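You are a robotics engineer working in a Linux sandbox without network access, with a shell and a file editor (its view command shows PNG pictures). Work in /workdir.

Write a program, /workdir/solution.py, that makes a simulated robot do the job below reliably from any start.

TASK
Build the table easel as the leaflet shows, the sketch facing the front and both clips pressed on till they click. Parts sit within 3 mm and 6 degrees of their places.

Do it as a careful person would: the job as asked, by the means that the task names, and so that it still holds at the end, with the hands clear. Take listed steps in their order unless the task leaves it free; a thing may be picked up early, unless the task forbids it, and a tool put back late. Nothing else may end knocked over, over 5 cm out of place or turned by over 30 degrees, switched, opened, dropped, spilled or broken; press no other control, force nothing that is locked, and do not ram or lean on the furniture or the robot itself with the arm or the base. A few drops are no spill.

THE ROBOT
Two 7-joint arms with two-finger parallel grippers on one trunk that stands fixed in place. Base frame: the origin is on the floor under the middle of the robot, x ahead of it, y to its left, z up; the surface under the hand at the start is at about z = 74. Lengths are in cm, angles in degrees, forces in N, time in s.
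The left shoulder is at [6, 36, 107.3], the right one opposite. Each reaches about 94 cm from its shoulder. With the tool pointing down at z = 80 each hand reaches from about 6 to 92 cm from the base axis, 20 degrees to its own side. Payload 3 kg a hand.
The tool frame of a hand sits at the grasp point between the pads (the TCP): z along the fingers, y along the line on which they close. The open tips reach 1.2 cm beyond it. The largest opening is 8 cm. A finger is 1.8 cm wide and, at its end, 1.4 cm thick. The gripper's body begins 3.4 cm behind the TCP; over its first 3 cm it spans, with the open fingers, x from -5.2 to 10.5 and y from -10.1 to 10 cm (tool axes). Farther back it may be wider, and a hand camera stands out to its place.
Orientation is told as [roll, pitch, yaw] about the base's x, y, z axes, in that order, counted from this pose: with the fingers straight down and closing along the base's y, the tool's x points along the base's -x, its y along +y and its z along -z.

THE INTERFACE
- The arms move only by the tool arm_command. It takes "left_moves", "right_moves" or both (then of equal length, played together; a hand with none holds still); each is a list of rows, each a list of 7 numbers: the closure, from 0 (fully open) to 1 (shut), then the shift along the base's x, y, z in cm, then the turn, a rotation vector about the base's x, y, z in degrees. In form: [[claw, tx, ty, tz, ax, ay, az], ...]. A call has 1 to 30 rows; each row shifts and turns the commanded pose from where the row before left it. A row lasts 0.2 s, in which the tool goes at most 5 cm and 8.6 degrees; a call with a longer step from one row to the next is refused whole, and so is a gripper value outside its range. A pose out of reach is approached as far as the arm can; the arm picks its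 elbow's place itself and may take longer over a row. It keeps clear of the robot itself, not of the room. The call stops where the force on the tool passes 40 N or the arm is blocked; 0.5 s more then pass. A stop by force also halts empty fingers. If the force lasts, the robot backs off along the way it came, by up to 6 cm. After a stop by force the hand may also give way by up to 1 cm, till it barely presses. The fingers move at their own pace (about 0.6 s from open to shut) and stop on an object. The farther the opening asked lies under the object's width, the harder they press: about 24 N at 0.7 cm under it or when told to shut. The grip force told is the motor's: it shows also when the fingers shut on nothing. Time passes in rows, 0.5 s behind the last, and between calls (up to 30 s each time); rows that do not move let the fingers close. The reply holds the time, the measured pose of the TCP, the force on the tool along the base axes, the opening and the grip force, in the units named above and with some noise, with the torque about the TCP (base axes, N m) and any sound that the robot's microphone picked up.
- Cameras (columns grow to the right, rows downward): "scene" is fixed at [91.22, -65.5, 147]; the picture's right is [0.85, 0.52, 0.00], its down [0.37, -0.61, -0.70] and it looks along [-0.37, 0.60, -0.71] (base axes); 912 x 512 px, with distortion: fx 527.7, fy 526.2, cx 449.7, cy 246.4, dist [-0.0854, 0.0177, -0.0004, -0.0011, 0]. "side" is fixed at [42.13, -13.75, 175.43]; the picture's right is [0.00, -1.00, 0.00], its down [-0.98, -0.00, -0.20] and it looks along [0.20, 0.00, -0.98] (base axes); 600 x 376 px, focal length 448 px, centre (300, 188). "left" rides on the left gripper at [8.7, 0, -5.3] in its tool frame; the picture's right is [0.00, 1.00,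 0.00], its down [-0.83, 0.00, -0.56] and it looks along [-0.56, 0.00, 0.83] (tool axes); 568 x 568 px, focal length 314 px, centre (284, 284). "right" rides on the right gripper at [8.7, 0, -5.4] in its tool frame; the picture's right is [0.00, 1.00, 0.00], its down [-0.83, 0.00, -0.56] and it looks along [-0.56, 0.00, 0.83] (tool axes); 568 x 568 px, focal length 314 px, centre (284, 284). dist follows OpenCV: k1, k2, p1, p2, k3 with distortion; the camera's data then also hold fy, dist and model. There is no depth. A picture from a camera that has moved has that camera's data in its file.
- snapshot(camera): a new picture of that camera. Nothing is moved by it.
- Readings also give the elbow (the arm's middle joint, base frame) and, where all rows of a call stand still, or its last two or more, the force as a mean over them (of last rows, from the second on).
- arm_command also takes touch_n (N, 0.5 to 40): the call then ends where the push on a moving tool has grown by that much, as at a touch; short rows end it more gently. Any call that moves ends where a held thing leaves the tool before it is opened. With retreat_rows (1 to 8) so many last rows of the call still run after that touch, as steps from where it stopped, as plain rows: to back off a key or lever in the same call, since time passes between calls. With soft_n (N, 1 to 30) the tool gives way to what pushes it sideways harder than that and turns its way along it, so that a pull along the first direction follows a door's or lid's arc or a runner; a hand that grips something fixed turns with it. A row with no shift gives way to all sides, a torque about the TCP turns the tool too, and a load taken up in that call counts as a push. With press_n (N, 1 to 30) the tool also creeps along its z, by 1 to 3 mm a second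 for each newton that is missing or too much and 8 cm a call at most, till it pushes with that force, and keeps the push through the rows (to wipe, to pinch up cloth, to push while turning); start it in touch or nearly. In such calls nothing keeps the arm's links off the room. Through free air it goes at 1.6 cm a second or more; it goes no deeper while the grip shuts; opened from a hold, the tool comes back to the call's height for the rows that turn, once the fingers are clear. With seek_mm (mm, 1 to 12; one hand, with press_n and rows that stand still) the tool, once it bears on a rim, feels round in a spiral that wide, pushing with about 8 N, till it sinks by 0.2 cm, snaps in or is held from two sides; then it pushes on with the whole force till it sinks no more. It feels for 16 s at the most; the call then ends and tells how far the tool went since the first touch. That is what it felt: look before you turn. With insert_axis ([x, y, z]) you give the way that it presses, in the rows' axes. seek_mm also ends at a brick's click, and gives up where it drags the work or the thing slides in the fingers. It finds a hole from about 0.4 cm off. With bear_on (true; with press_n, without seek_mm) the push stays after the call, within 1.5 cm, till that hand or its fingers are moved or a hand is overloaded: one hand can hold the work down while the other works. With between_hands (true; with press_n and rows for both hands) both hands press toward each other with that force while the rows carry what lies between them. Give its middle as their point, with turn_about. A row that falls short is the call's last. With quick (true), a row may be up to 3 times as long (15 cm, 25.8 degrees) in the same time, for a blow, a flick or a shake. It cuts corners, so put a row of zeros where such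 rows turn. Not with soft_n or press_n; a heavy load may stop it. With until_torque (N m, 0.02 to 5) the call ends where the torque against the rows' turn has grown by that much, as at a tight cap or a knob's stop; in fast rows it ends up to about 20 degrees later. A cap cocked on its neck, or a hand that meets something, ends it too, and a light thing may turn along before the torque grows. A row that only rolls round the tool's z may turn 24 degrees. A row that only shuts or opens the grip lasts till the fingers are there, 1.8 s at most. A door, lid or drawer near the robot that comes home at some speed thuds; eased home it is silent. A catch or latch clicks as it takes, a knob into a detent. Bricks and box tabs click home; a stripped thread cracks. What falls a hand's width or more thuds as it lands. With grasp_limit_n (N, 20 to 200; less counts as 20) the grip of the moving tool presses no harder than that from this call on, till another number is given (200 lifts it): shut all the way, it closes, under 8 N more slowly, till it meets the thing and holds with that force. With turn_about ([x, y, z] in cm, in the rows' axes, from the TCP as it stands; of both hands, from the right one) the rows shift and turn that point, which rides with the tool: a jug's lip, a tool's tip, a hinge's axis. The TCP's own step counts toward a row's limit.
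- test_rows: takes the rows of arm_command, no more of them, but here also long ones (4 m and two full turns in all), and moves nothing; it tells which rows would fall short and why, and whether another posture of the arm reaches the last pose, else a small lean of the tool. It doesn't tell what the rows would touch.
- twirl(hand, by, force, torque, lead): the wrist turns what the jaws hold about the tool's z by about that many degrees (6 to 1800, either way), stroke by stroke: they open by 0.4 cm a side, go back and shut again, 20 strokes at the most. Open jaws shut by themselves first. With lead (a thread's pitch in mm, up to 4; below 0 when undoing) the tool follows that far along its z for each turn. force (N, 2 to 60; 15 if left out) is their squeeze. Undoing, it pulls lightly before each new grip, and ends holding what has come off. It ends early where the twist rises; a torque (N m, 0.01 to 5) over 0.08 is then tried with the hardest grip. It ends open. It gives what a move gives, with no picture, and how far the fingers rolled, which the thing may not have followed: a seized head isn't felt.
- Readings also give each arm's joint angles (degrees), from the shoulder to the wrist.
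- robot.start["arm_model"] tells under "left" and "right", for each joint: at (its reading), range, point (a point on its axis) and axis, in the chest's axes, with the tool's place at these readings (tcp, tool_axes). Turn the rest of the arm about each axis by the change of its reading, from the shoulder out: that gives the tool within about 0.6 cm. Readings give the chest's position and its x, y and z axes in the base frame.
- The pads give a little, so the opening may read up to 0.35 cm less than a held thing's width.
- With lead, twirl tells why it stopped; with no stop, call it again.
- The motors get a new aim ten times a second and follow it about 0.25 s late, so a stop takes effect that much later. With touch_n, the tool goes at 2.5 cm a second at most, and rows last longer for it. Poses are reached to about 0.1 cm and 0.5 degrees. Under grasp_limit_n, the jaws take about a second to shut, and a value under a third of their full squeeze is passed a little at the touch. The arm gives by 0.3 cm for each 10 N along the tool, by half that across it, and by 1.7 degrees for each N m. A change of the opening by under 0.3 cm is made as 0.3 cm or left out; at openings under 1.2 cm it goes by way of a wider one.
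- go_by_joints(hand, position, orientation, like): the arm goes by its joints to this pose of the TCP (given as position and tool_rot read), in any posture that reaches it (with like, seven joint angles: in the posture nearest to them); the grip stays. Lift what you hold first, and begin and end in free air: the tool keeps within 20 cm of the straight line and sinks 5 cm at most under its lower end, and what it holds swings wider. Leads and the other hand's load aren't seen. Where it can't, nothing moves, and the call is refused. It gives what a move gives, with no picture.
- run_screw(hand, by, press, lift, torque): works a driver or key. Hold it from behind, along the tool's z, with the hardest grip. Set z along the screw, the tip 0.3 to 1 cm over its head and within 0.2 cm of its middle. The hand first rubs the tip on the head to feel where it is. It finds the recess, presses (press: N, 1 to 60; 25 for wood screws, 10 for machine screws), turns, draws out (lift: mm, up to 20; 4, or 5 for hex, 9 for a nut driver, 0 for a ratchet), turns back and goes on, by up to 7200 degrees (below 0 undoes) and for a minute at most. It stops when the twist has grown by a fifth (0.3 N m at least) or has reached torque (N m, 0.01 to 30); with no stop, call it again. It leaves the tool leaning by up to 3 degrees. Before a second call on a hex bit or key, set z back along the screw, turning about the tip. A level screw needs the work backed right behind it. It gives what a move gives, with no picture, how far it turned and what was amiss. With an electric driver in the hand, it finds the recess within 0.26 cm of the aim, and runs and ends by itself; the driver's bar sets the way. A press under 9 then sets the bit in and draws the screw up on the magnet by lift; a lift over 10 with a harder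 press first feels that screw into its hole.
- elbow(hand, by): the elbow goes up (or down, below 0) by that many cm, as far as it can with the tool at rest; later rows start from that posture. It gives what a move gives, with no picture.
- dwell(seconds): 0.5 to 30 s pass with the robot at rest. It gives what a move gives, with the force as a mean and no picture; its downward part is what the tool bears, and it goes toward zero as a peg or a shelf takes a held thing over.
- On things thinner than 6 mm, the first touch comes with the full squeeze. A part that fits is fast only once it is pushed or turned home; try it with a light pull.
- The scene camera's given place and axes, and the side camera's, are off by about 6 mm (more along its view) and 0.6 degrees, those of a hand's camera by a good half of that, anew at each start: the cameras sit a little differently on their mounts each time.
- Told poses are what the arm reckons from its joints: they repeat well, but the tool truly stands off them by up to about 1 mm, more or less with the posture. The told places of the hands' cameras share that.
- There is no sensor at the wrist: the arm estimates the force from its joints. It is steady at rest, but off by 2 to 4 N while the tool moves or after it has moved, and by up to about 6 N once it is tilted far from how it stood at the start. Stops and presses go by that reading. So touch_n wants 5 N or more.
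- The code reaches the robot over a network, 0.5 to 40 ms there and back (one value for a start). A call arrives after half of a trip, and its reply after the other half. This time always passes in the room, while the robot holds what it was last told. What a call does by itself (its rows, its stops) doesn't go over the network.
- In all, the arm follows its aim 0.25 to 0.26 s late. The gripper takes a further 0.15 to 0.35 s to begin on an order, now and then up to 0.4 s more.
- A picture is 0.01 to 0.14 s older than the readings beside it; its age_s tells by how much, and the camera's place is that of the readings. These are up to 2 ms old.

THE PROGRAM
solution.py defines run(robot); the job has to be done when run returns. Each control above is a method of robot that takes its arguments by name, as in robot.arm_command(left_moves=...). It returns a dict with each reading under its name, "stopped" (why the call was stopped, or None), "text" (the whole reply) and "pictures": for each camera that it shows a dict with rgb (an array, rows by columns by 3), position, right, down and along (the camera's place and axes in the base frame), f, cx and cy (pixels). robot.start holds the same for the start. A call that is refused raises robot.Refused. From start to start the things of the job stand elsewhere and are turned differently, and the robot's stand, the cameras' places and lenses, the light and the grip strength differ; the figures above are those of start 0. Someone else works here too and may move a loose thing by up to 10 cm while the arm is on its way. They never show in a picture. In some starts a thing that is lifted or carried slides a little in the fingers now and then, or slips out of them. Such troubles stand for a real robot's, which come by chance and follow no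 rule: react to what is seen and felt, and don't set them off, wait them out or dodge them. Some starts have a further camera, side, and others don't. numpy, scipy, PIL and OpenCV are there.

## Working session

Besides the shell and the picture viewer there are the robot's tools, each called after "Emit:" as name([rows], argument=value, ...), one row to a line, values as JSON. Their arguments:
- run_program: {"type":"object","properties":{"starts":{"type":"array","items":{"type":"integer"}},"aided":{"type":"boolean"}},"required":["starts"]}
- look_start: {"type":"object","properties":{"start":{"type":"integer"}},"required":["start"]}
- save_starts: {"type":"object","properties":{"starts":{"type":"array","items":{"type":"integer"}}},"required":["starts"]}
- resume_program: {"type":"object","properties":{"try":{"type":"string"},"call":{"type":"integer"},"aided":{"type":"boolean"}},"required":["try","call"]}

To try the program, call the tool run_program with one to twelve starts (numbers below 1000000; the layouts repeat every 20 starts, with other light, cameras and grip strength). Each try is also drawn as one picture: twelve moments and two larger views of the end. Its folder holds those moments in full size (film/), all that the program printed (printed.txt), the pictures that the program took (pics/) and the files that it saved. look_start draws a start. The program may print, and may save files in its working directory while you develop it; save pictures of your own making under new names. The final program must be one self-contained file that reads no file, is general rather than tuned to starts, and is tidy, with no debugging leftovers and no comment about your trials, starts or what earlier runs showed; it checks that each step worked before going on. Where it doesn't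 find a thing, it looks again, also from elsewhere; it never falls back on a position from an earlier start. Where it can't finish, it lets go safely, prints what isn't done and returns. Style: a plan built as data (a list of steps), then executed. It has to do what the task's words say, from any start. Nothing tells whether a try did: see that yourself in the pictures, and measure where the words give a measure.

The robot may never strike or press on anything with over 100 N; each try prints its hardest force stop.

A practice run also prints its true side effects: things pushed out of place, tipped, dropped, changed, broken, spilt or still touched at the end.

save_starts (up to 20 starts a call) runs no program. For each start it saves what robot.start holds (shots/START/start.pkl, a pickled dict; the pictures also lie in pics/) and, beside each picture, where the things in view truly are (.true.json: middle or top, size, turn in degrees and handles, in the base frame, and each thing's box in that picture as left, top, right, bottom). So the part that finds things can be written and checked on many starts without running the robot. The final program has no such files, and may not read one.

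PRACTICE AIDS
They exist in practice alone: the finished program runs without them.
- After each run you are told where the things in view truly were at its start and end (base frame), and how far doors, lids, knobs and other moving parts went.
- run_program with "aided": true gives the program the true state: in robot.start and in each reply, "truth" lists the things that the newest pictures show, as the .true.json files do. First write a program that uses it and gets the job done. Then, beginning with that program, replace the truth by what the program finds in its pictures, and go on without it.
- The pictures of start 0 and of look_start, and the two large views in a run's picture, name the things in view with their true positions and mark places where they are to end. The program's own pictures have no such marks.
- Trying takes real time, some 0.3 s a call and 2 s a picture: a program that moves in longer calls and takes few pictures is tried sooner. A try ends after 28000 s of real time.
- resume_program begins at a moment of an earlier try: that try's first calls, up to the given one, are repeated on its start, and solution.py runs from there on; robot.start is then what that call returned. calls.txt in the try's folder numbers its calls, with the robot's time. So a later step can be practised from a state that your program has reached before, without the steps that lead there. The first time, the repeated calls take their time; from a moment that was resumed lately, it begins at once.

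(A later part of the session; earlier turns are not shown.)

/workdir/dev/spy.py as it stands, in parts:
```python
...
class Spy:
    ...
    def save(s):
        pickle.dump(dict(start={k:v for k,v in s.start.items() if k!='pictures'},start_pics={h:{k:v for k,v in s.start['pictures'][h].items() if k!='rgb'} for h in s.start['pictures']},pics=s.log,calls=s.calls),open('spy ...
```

View /workdir/runs/057_start240/film.png

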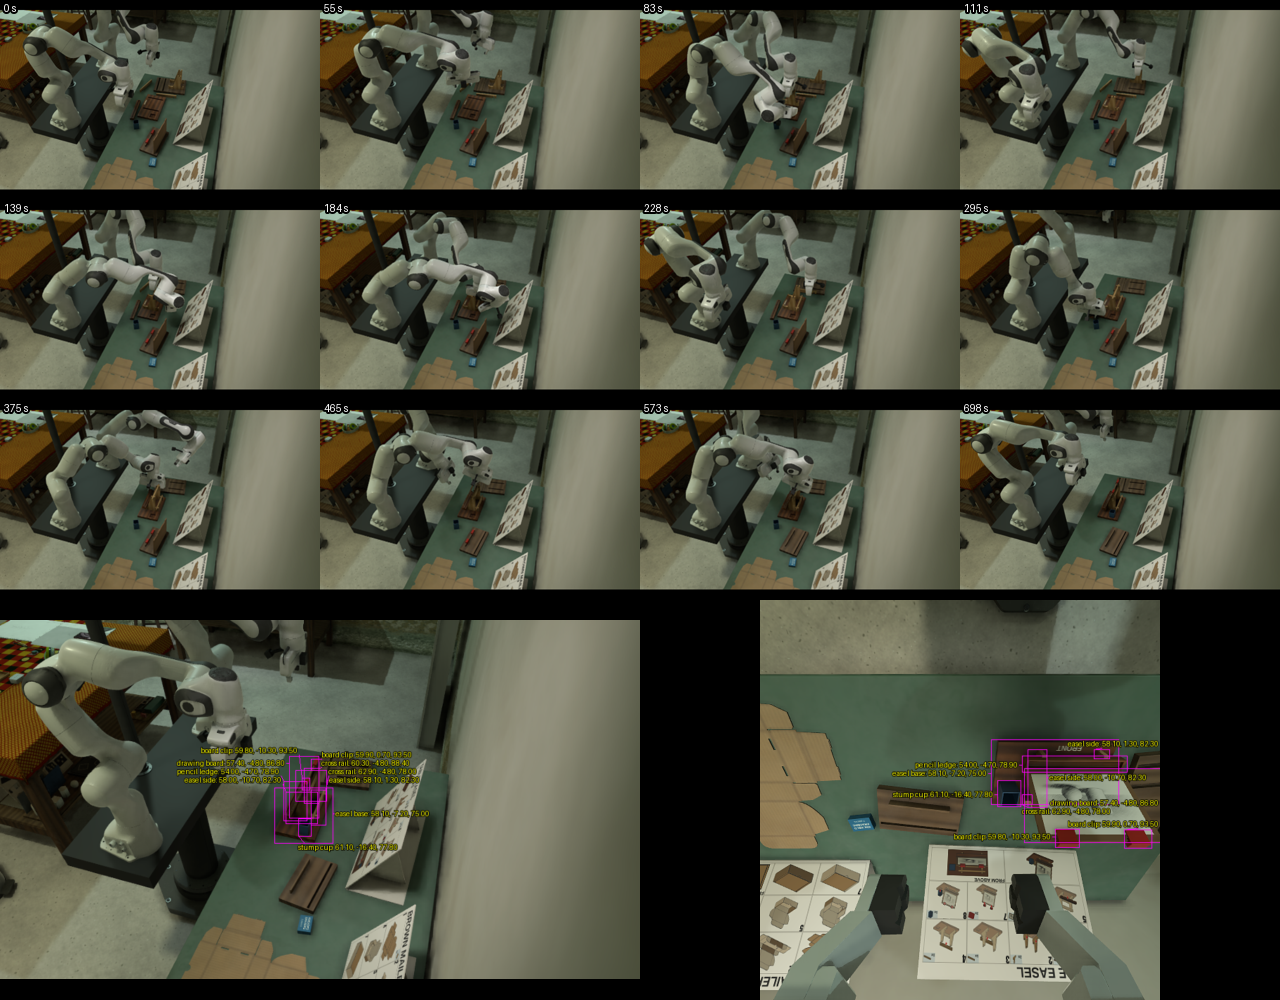

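```bash
cd /workdir; python3 - <<'E'
from PIL import Image, ImageDraw
import glob
ds=sorted(glob.glob('runs/057_start*'))
W=Image.new('RGB',(4*420,3*400))
for i,d in enumerate(ds):
    im=Image.open(d+'/film.png').convert('RGB')
    c=im.crop((750,600,1170,1000)); ImageDraw.Draw(c).text((14,4),d[-3:],fill=(255,255,0))
    W.paste(c,((i%4)*420,(i//4)*400))
W.save('tmp/ends_057.png')
E
ls runs/057_start240/film; head -5 runs/057_start240/calls.txt | cut -c1-300; ls runs/057_start240/pics | head; ls runs/057_start240/pics | grep -c true; for d in runs/057_start*; do echo "$d clicks $(grep -ci click $d/calls.txt) stops: $(grep -oiE 'stop[a-z]*[^,;]{0,60}' $d/calls.txt | sort | uniq -c | sort -rn | head -4 | tr '\n' '|')"; done; grep -n "print(" solution.py
```

```text
00_0s.png
01_55s.png
02_83s.png
03_111s.png
04_139s.png
05_184s.png
06_228s.png
07_295s.png
08_375s.png
09_465s.png
10_573s.png
11_698s.png
1 0.1 s snapshot
2 0.1 s snapshot
3 1.2 s arm_command
4 2.3 s arm_command
5 3.6 s arm_command
000_left.json
000_left.png
000_right.json
000_right.png
000_scene.json
000_scene.png
000_side.json
000_side.png
001_left.json
001_left.png
0
runs/057_start240 clicks 0 stops: 
runs/057_start241 clicks 0 stops: 
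runs/057_start242 clicks 0 stops: 
runs/057_start243 clicks 0 stops: 
runs/057_start244 clicks 0 stops: 
runs/057_start245 clicks 0 stops: 
runs/057_start246 clicks 0 stops: 
runs/057_start247 clicks 0 stops: 
runs/057_start248 clicks 0 stops: 
runs/057_start249 clicks 0 stops: 
runs/057_start250 clicks 0 stops: 
runs/057_start253 clicks 0 stops: 
787:                scores = cv2.filter2D(layer, -1, footprint(kind, placed, half), borderType=cv2.BORDER_REPLICATE)
871:def footprint(kind, frame, half):
2551:            print(f"Looking again, because {trouble}.")
2563:    print(f"Not done: {left}." if left else "The easel is built.")
```

View /workdir/tmp/ends_057.png

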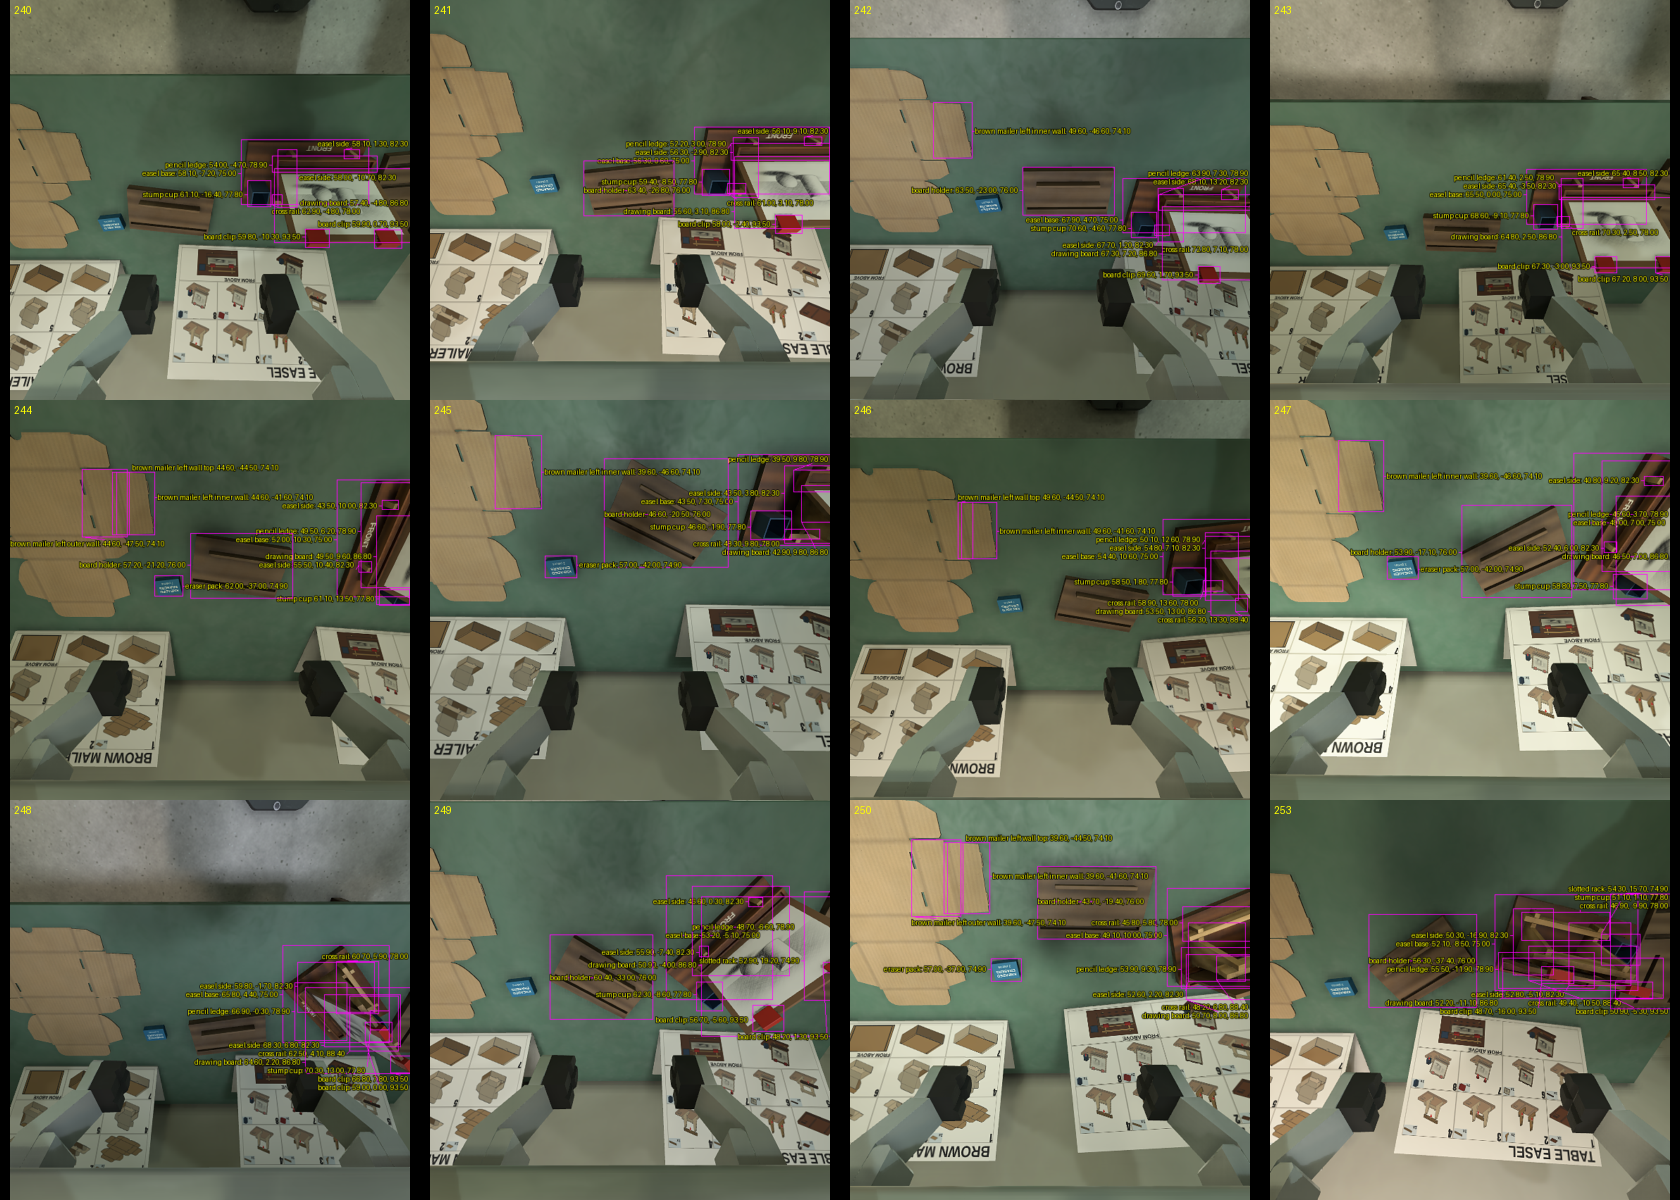

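```bash
cd /workdir; sed -n 2440,2564p solution.py; grep -n "except " solution.py; for d in runs/057_start*; do echo "$d $(ls $d/pics | grep png | tail -4 | tr '\n' ' ') $(tail -1 $d/calls.txt)"; done
```

```text
        step, tries = self.step, Counter()
        self.hand.clicked = False
        while not (step.press and self.hand.clicked):
            self.measure()
            ahead = [rim for rim in step.rims for height in self.heights() if height > rim.height - 0.15]
            if tries[0] and self.heights().max() < 0.15 and not step.press:
                break
            if tries[len(ahead)] == (len(NUDGES) if ahead else 4):
                raise Trouble("the part does not go in")
            if ahead:
                self.pass_rim(ahead[0], NUDGES[tries[len(ahead)]] * ahead[0].play)
            else:
                self.push_home()
            tries[len(ahead)] += 1

    def pass_rim(self, rim, nudge):
        """Lowers the part a little way past a rim. A bar is tilted, so as to enter one notch at a time.

        A part that bears on the rim pushes things aside, so it is lifted off and measured again first.
        """
        hand, notches = self.hand, np.array(self.step.notches)
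        outside = self.heights() > rim.height - 0.15
        first = np.where(outside, self.heights(self.seat @ self.twin @ self.thing.grip.tool), np.inf).argmin()
        self.backs[first] = nudge[1]
        floor = max([other.height + 0.3 for other in self.step.rims if other.height < rim.height], default=0)
        roof = min([other.height - 0.3 for other in self.step.rims if other.height > rim.height], default=np.inf)

        def tool_at(over):
            height = rim.height + over
            heights = np.where(outside, min(height + TILT, roof), np.clip(height - TILT, floor, rim.height - 0.3))
            heights[first] = height
            return self.tool_for(heights, self.backs + rim.aside, notches[first] * self.spread + nudge[0])

        if self.heights()[first] < rim.height + 0.25:
            hand.move(tool_at(0.55), pace=0.3, touch_n=15, settle=1)
            self.measure()
        for over in (0.5, 0.2, -0.35):
            touched = hand.creep(tool_at(over))
            if touched:
                break

    def push_home(self):
        """Takes the part right down. A rail or the ledge brings the sides upright on the way."""
        hand, level = self.hand, np.ones(len(self.step.notches))
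        sway = -self.off_centre(self.step) * (len(level) > 1)
        if not hand.creep(self.tool_for(0.25 * level, right=sway)):
            hand.creep(self.tool_for(-0.25 * level, right=sway), touch_n=9)
        for force in self.step.press:
            if not hand.clicked and self.heights().max() < 0.28:
                hand.stay(12, press_n=force, insert_axis=[float(v) for v in -self.site.out])
        if self.step.press and not hand.clicked:
            hand.move(self.tool_for((self.step.rims[-1].height + 0.6) * level), pace=0.3)

    def off_centre(self, step):
        """How far a step's part, or else its seat, stands to the right of its place in the plan."""
        there = self.builder.seated[step.name].pose if step.name in self.builder.seated else self.seat
        return (inverse(self.builder.base.pose @ step.seat) @ there)[0, 3]

    def centre(self, step):
        """Pressing can push the board aside: slides it back to the middle by the clip that is now fast on it."""
        self.hand.stay(2)
        self.hand.aim = self.hand.tool
        for _ in range(5):
            self.measure()
            if abs(self.off_centre(step)) < 0.05:
                return
            self.hand.creep(shifted(self.hand.tool, -1.4 * self.off_centre(step) * self.seat[:3, 0]))

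    def draw_out(self):
        """Takes the part out of its seat again, held level so that it lifts nothing with it."""
        level = np.ones(len(self.step.notches))
        for height in (self.heights().max(), self.step.rims[0].height + 1.5):
            self.hand.move(self.tool_for(height * level), pace=0.2, touch_n=15)


# ---------------------------------------------------------------------------- the plan

# number: that of the leaflet's step; seat: the part's pose in the base's frame; notches: where along its length
# it bears; out: the way in which it comes out of its seat; entry: how it is held off its seat while it goes in;
# press: the forces that are tried in turn till it clicks.
Step = namedtuple("Step", "number name kind seat rims notches out entry press", defaults=[(0,), Z, np.eye(4), ()])
# A height over the seat at which the part can catch, its play there along x and y, and how far back it is held.
Rim = namedtuple("Rim", "height play aside", defaults=[0.0])

LEAN = turn(X, -18.6)
BOARD_SEAT = pose((-2.5, -2.66, 5.4), LEAN) @ pose((0, -0.3, 0))
SOCKET_RIMS = [Rim(1.2, (0.06, 0.06))]
# A rail first catches the loose sides' prongs in its notches, and only then drops into theirs.
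RAIL_RIMS = [Rim(2.8, (0.06, 0), aside=0.25), Rim(1.4, (0.05, 0.05))]
CLIP_RIMS = [Rim(1.48, (0.03, 0.07)), Rim(0.5, (0.13, 0))]
PLAN = [
    Step(2, "left side", SIDE, pose((-8.5, 0, 0.8)), SOCKET_RIMS),
    Step(2, "right side", SIDE, pose((3.5, 0, 0.8)), SOCKET_RIMS),
    Step(3, "low rail", RAIL, pose((-2.5, 4.8, 2.6)), RAIL_RIMS, (-6, 6)),
    Step(4, "top rail", RAIL, pose((-2.5, 2.2, 13.0)), RAIL_RIMS, (-6, 6)),
    Step(5, "ledge", LEDGE, pose((-2.5, -3.95, 3.8)), [Rim(0.6, (0.08, 0.08))], (-6, 6)),
    Step(6, "board", BOARD, BOARD_SEAT, [Rim(0.7, (0, 0.1))], entry=pose((0, -0.04, 0), turn(X, 0.7))),
    Step(7, "left clip", CLIP, BOARD_SEAT @ pose((-5.5, 0, 13.52)), CLIP_RIMS, out=LEAN @ Z, press=(18, 30)),
    Step(7, "right clip", CLIP, BOARD_SEAT @ pose((5.5, 0, 13.52)), CLIP_RIMS, out=LEAN @ Z, press=(18, 30)),
    Step(8, "cup", CUP, pose((9.2, 3.0, 0.8)), SOCKET_RIMS),
]
MOST_MOVES, MOST_DEAD_ENDS = 14, 4


def run(robot):
    builder, moves = Builder(robot), Counter()

    def attempt(work, *arguments):
        try:
            work(*arguments)
        except Trouble as trouble:
            print(f"Looking again, because {trouble}.")
            with contextlib.suppress(Trouble):
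                builder.recover(trouble)

    attempt(builder.survey)
    while builder.undone() and moves[builder.undone()[0].name] < MOST_MOVES and builder.dead_ends < MOST_DEAD_ENDS:
        moves[builder.undone()[0].name] += 1
        attempt(builder.advance, builder.next_step())
        if not builder.undone():
            attempt(builder.review)
    builder.finish()
    left = ", ".join(step.name for step in builder.undone())
    print(f"Not done: {left}." if left else "The easel is built.")
1038:        except self.robot.Refused as refusal:
1748:        except Trouble:
2055:        except Trouble:
2337:        except Trouble:
2351:        except Trouble:
2550:        except Trouble as trouble:
runs/057_start240 613_left.png 614_right.png 617_left.png 618_right.png  579 698.3 s arm_command
runs/057_start241 486_left.png 487_right.png 490_left.png 491_right.png  455 574.3 s arm_command
runs/057_start242 484_left.png 485_right.png 488_left.png 489_right.png  453 570.4 s arm_command
runs/057_start243 544_left.png 545_right.png 549_left.png 550_right.png  511 693.0 s arm_command
runs/057_start244 496_left.png 497_right.png 500_left.png 501_right.png  464 605.9 s arm_command
runs/057_start245 510_left.png 511_right.png 514_left.png 515_right.png  477 609.0 s arm_command
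runs/057_start246 540_left.png 541_right.png 544_left.png 545_right.png  506 695.8 s arm_command
runs/057_start247 536_left.png 537_right.png 541_left.png 542_right.png  503 656.9 s arm_command
runs/057_start248 493_left.png 494_right.png 497_left.png 498_right.png  461 612.0 s arm_command
runs/057_start249 524_left.png 525_right.png 529_left.png 530_right.png  492 638.7 s arm_command
runs/057_start250 555_left.png 556_right.png 559_left.png 560_right.png  520 703.2 s arm_command
runs/057_start253 510_left.png 511_right.png 514_left.png 515_right.png  477 652.1 s arm_command
```

```bash
cd /workdir; python3 - <<'E'
from PIL import Image, ImageDraw
import glob
ds=sorted(glob.glob('runs/057_start*'))
W=Image.new('RGB',(4*420,3*420))
for i,d in enumerate(ds):
    ps=sorted(p for p in glob.glob(d+'/pics/*.png') if 'left' in p or 'right' in p)
    c=Image.open(ps[-1]).convert('RGB').resize((420,420)); ImageDraw.Draw(c).text((4,4),d[-3:]+' '+ps[-1].split('/')[-1],fill=(255,255,0))
    W.paste(c,((i%4)*420,(i//4)*420))
W.save('tmp/last_057.png')
E
```

```text
(no output)
```

View /workdir/tmp/last_057.png

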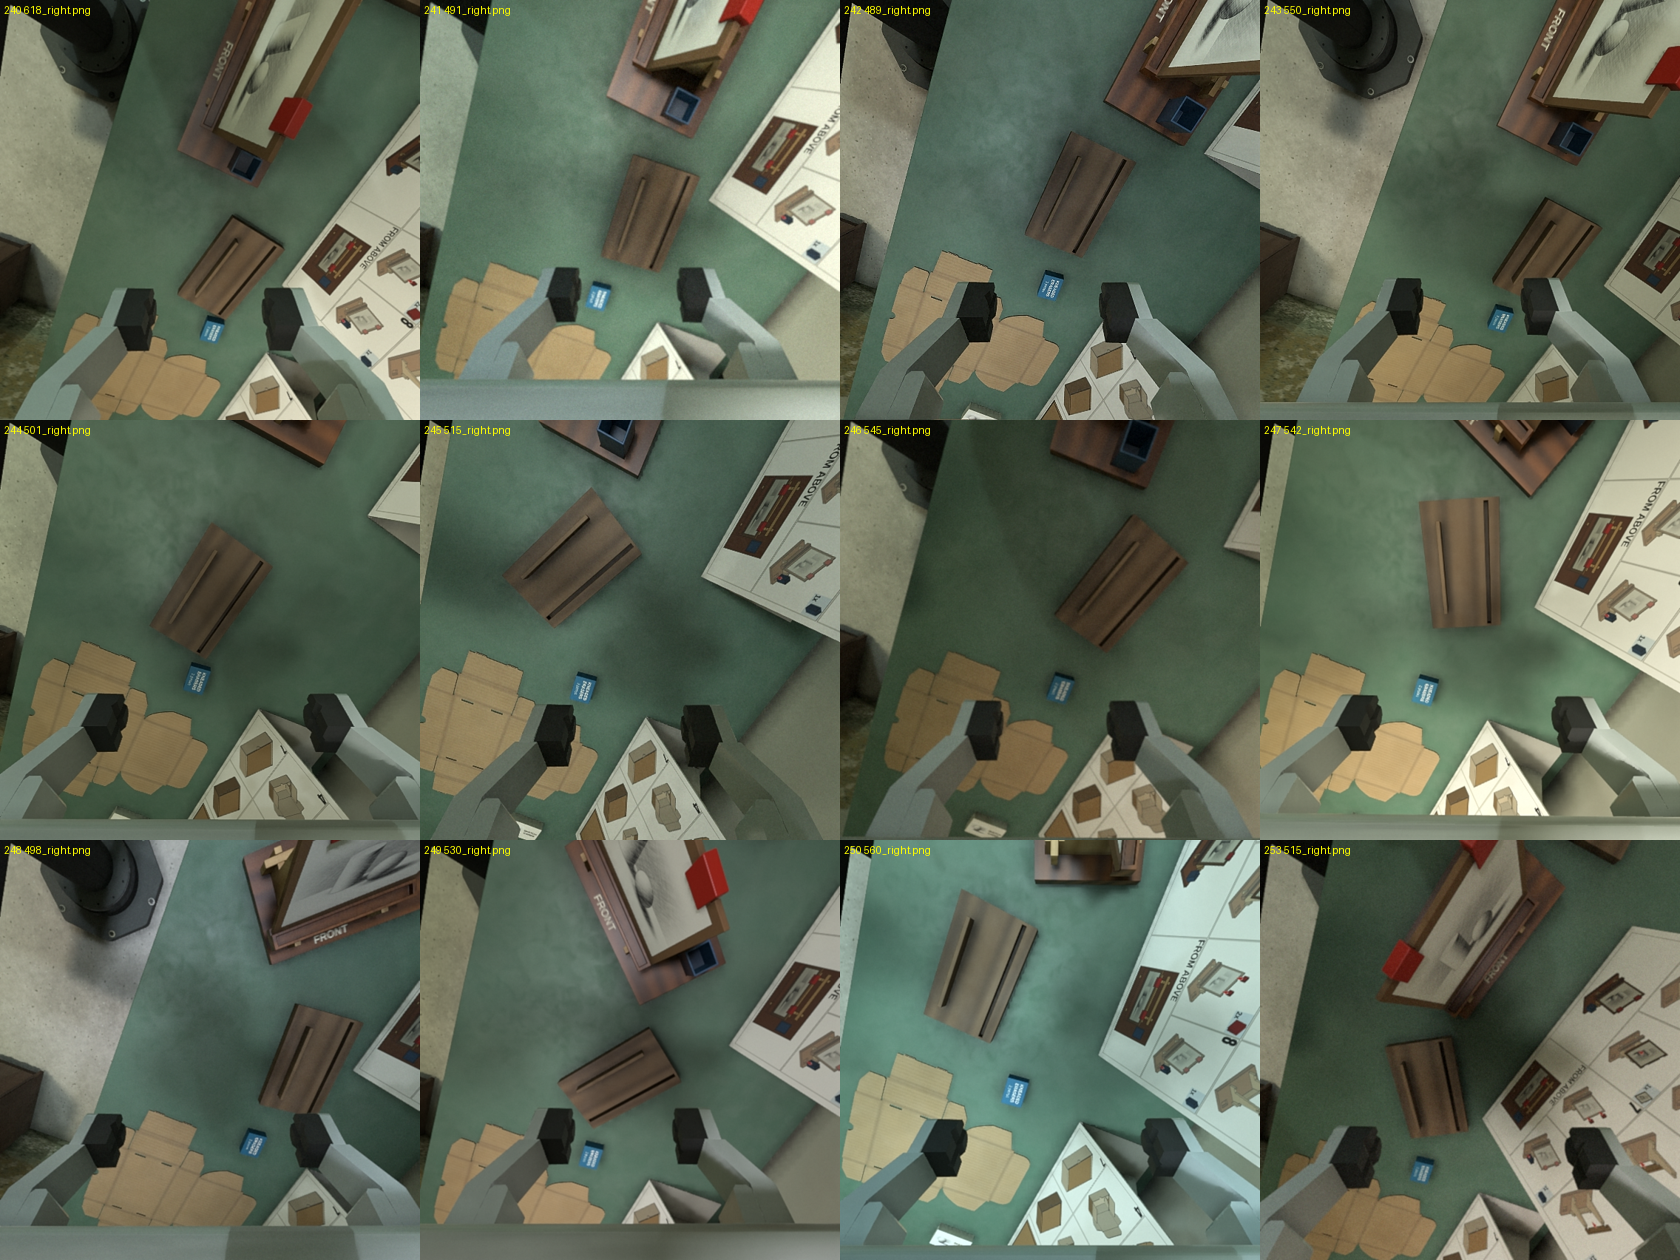

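```bash
cd /workdir; python3 - <<'E'
from PIL import Image, ImageDraw
import glob
S=[244,245,246,247,250]
n=6; s=300
W=Image.new('RGB',(n*s,len(S)*s))
for i,k in enumerate(S):
    ps=sorted(p for p in glob.glob(f'runs/057_start{k}/pics/*.png') if 'left' in p or 'right' in p)[-7:-1]
    for j,p in enumerate(ps):
        c=Image.open(p).convert('RGB').resize((s,s)); ImageDraw.Draw(c).text((4,4),f'{k} '+p.split('/')[-1],fill=(255,255,0))
        W.paste(c,(j*s,i*s))
W.save('tmp/last5_057.png')
E
for l in 1748 2055 2337 2351; do echo "--- $l"; sed -n "$((l-8)),$((l+6))p" solution.py; done; grep -n "clicked" solution.py
```

```text
--- 1748
            raise Trouble(f"the {hand.name} hand fell short")

    def park(self, hand, insist=True):
        """Takes a hand out to its side, and the other one first if that is in its way."""
        goal = pose((36, 56 * hand.outward, 113), TOOL_DOWN)
        try:
            if difference(hand.tool, goal)[0] > 3:
                self.travel(hand, goal)
        except Trouble:
            if not insist:
                raise
            self.park(hand.partner, insist=False)
            self.travel(hand, goal)

    # ---- looking
--- 2055
    def advance(self, step):
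        """Makes the next move of a step: brings its part to the seat, to the other hand or to the table."""
        self.in_work = next((thing for thing in self.things if thing.hand), None)
        self.dead_ends += 1
        thing, source, move = self.choose(step)
        self.in_work, self.dead_ends = thing, 0
        try:
            self.carry_out(move, thing, source, step)
        except Trouble:
            thing.setbacks.append(move._replace(site=move.site.frame))
            raise

    def carry_out(self, move, thing, source, step):
        self.park(move.hand.partner)
        if move.action == "drag":
--- 2337
        self.travel(giver, site.tool(grip))
        self.measure_hold(thing, [giver.look()])
        thing.pass_to(None)
        try:
            meeting = Site(thing.kind, thing.pose, self.with_arm(site.room.eased(), giver), taking=True)
            if meeting.cost(taker, move.onward, loaded=False) == np.inf:
                raise Trouble("the hands have no room to meet")
            self.grasp(taker, thing, move.onward, meeting, loose)
        except Trouble:
            thing.pass_to(giver)
            raise
        self.let_go(giver, grip, site)
        self.park(giver)

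    # ---- putting in
--- 2351
    # ---- putting in

    def put_in(self, thing, move, step):
        hand = thing.hand
        fitting = Fitting(self, thing, step, move)
        fitting.line_up()
        try:
            fitting.feed()
        except Trouble:
            if not (step.press and hand.clicked):
                if self.holds(hand):
                    fitting.draw_out()
                raise
        if step.press:
            self.pressed_on.add(step.name)
1021:        self.clicked = False
1041:        self.clicked |= any(sound in str(reply.get("heard")) for sound in ("snap", "click"))
2352:            if not (step.press and hand.clicked):
2441:        self.hand.clicked = False
2442:        while not (step.press and self.hand.clicked):
2488:            if not hand.clicked and self.heights().max() < 0.28:
2490:        if self.step.press and not hand.clicked:
```

View /workdir/tmp/last5_057.png

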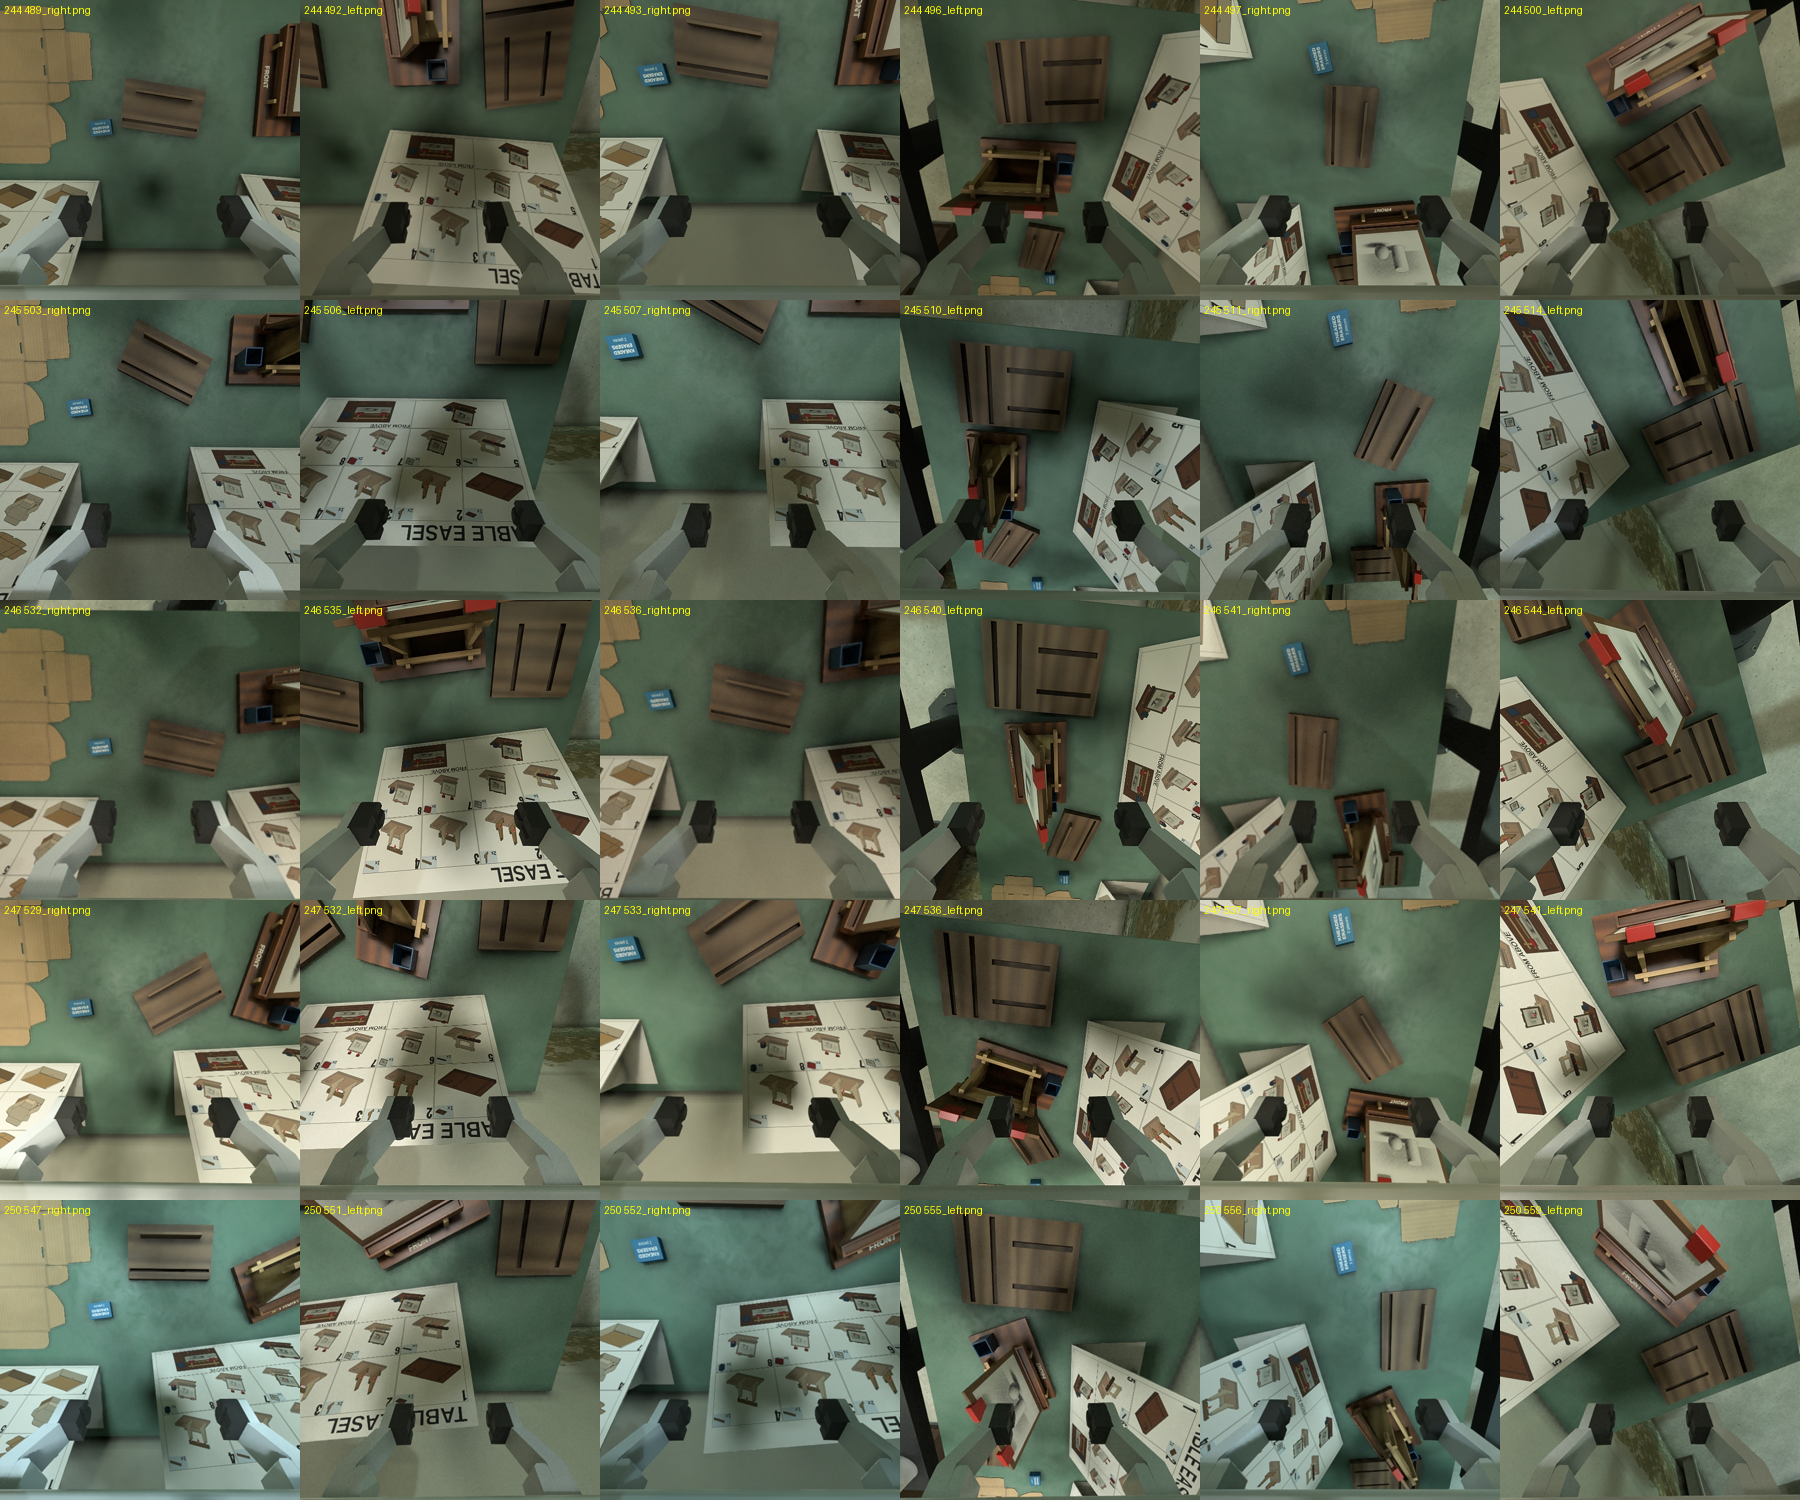

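```bash
cd /workdir; python3 - <<'E'
from PIL import Image, ImageDraw
import glob, numpy as np
ds=sorted(glob.glob('runs/057_start*'))
for part in range(2):
    W=Image.new('RGB',(2*900,3*480))
    for i,d in enumerate(ds[part*6:part*6+6]):
        im=Image.open(d+'/film.png').convert('RGB')
        a=np.asarray(im).astype(int)[620:980,0:640]
        m=(a[...,0]>200)&(a[...,1]>200)&(a[...,2]<90)
        ys,xs=np.nonzero(m)
        cx=(xs.min()+xs.max())//2; cy=(ys.min()+ys.max())//2+620
        c=im.crop((cx-180,cy-96,cx+180,cy+96)).resize((900,480),Image.LANCZOS); ImageDraw.Draw(c).text((4,4),d[-3:],fill=(0,255,255))
        W.paste(c,((i%2)*900,(i//2)*480))
    W.save(f'tmp/labels_057_{part}.png')
ps=sorted(glob.glob('runs/057_start245/pics/*.png'))
ps=[p for p in ps if 'left' in p or 'right' in p]
sel=ps[int(len(ps)*.55):][::max(1,int(len(ps)*.45/20))][:20]
W=Image.new('RGB',(5*340,4*340))
for j,p in enumerate(sel):
    c=Image.open(p).convert('RGB').resize((340,340)); ImageDraw.Draw(c).text((4,4),p.split('/')[-1],fill=(255,255,0))
    W.paste(c,((j%5)*340,(j//5)*340))
W.save('tmp/s245.png')
E
```

```text
Traceback (most recent call last):
  File "<stdin>", line 11, in <module>
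ValueError: zero-size array to reduction operation minimum which has no identity
```

View /workdir/tmp/s245.png

```text
The path /workdir/tmp/s245.png does not exist. Please provide a valid path.
```

View /workdir/tmp/labels_057_0.png

```text
The path /workdir/tmp/labels_057_0.png does not exist. Please provide a valid path.
```

View /workdir/tmp/labels_057_1.png

```text
The path /workdir/tmp/labels_057_1.png does not exist. Please provide a valid path.
```

```bash
cd /workdir; python3 - <<'E'
from PIL import Image, ImageDraw
import glob, numpy as np
ds=sorted(glob.glob('runs/057_start*'))
for part in range(2):
    W=Image.new('RGB',(2*900,3*480))
    for i,d in enumerate(ds[part*6:part*6+6]):
        im=Image.open(d+'/film.png').convert('RGB')
        a=np.asarray(im).astype(int)[620:980,0:640]
        m=(a[...,0]>180)&(a[...,2]>180)&(a[...,1]<80)
        ys,xs=np.nonzero(m)
        cx,cy=(int(np.median(xs)),int(np.median(ys))+620) if len(xs) else (320,800)
        c=im.crop((cx-180,cy-96,cx+180,cy+96)).resize((900,480),Image.LANCZOS); ImageDraw.Draw(c).text((4,4),d[-3:],fill=(0,255,255))
        W.paste(c,((i%2)*900,(i//2)*480))
    W.save(f'tmp/labels_057_{part}.png')
ps=sorted(glob.glob('runs/057_start245/pics/*.png'))
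ps=[p for p in ps if 'left' in p or 'right' in p]
sel=ps[int(len(ps)*.55):][::max(1,int(len(ps)*.45/20))][:20]
W=Image.new('RGB',(5*340,4*340))
for j,p in enumerate(sel):
    c=Image.open(p).convert('RGB').resize((340,340)); ImageDraw.Draw(c).text((4,4),p.split('/')[-1],fill=(255,255,0))
    W.paste(c,((j%5)*340,(j//5)*340))
W.save('tmp/s245.png')
E
```

```text
(no output)
```

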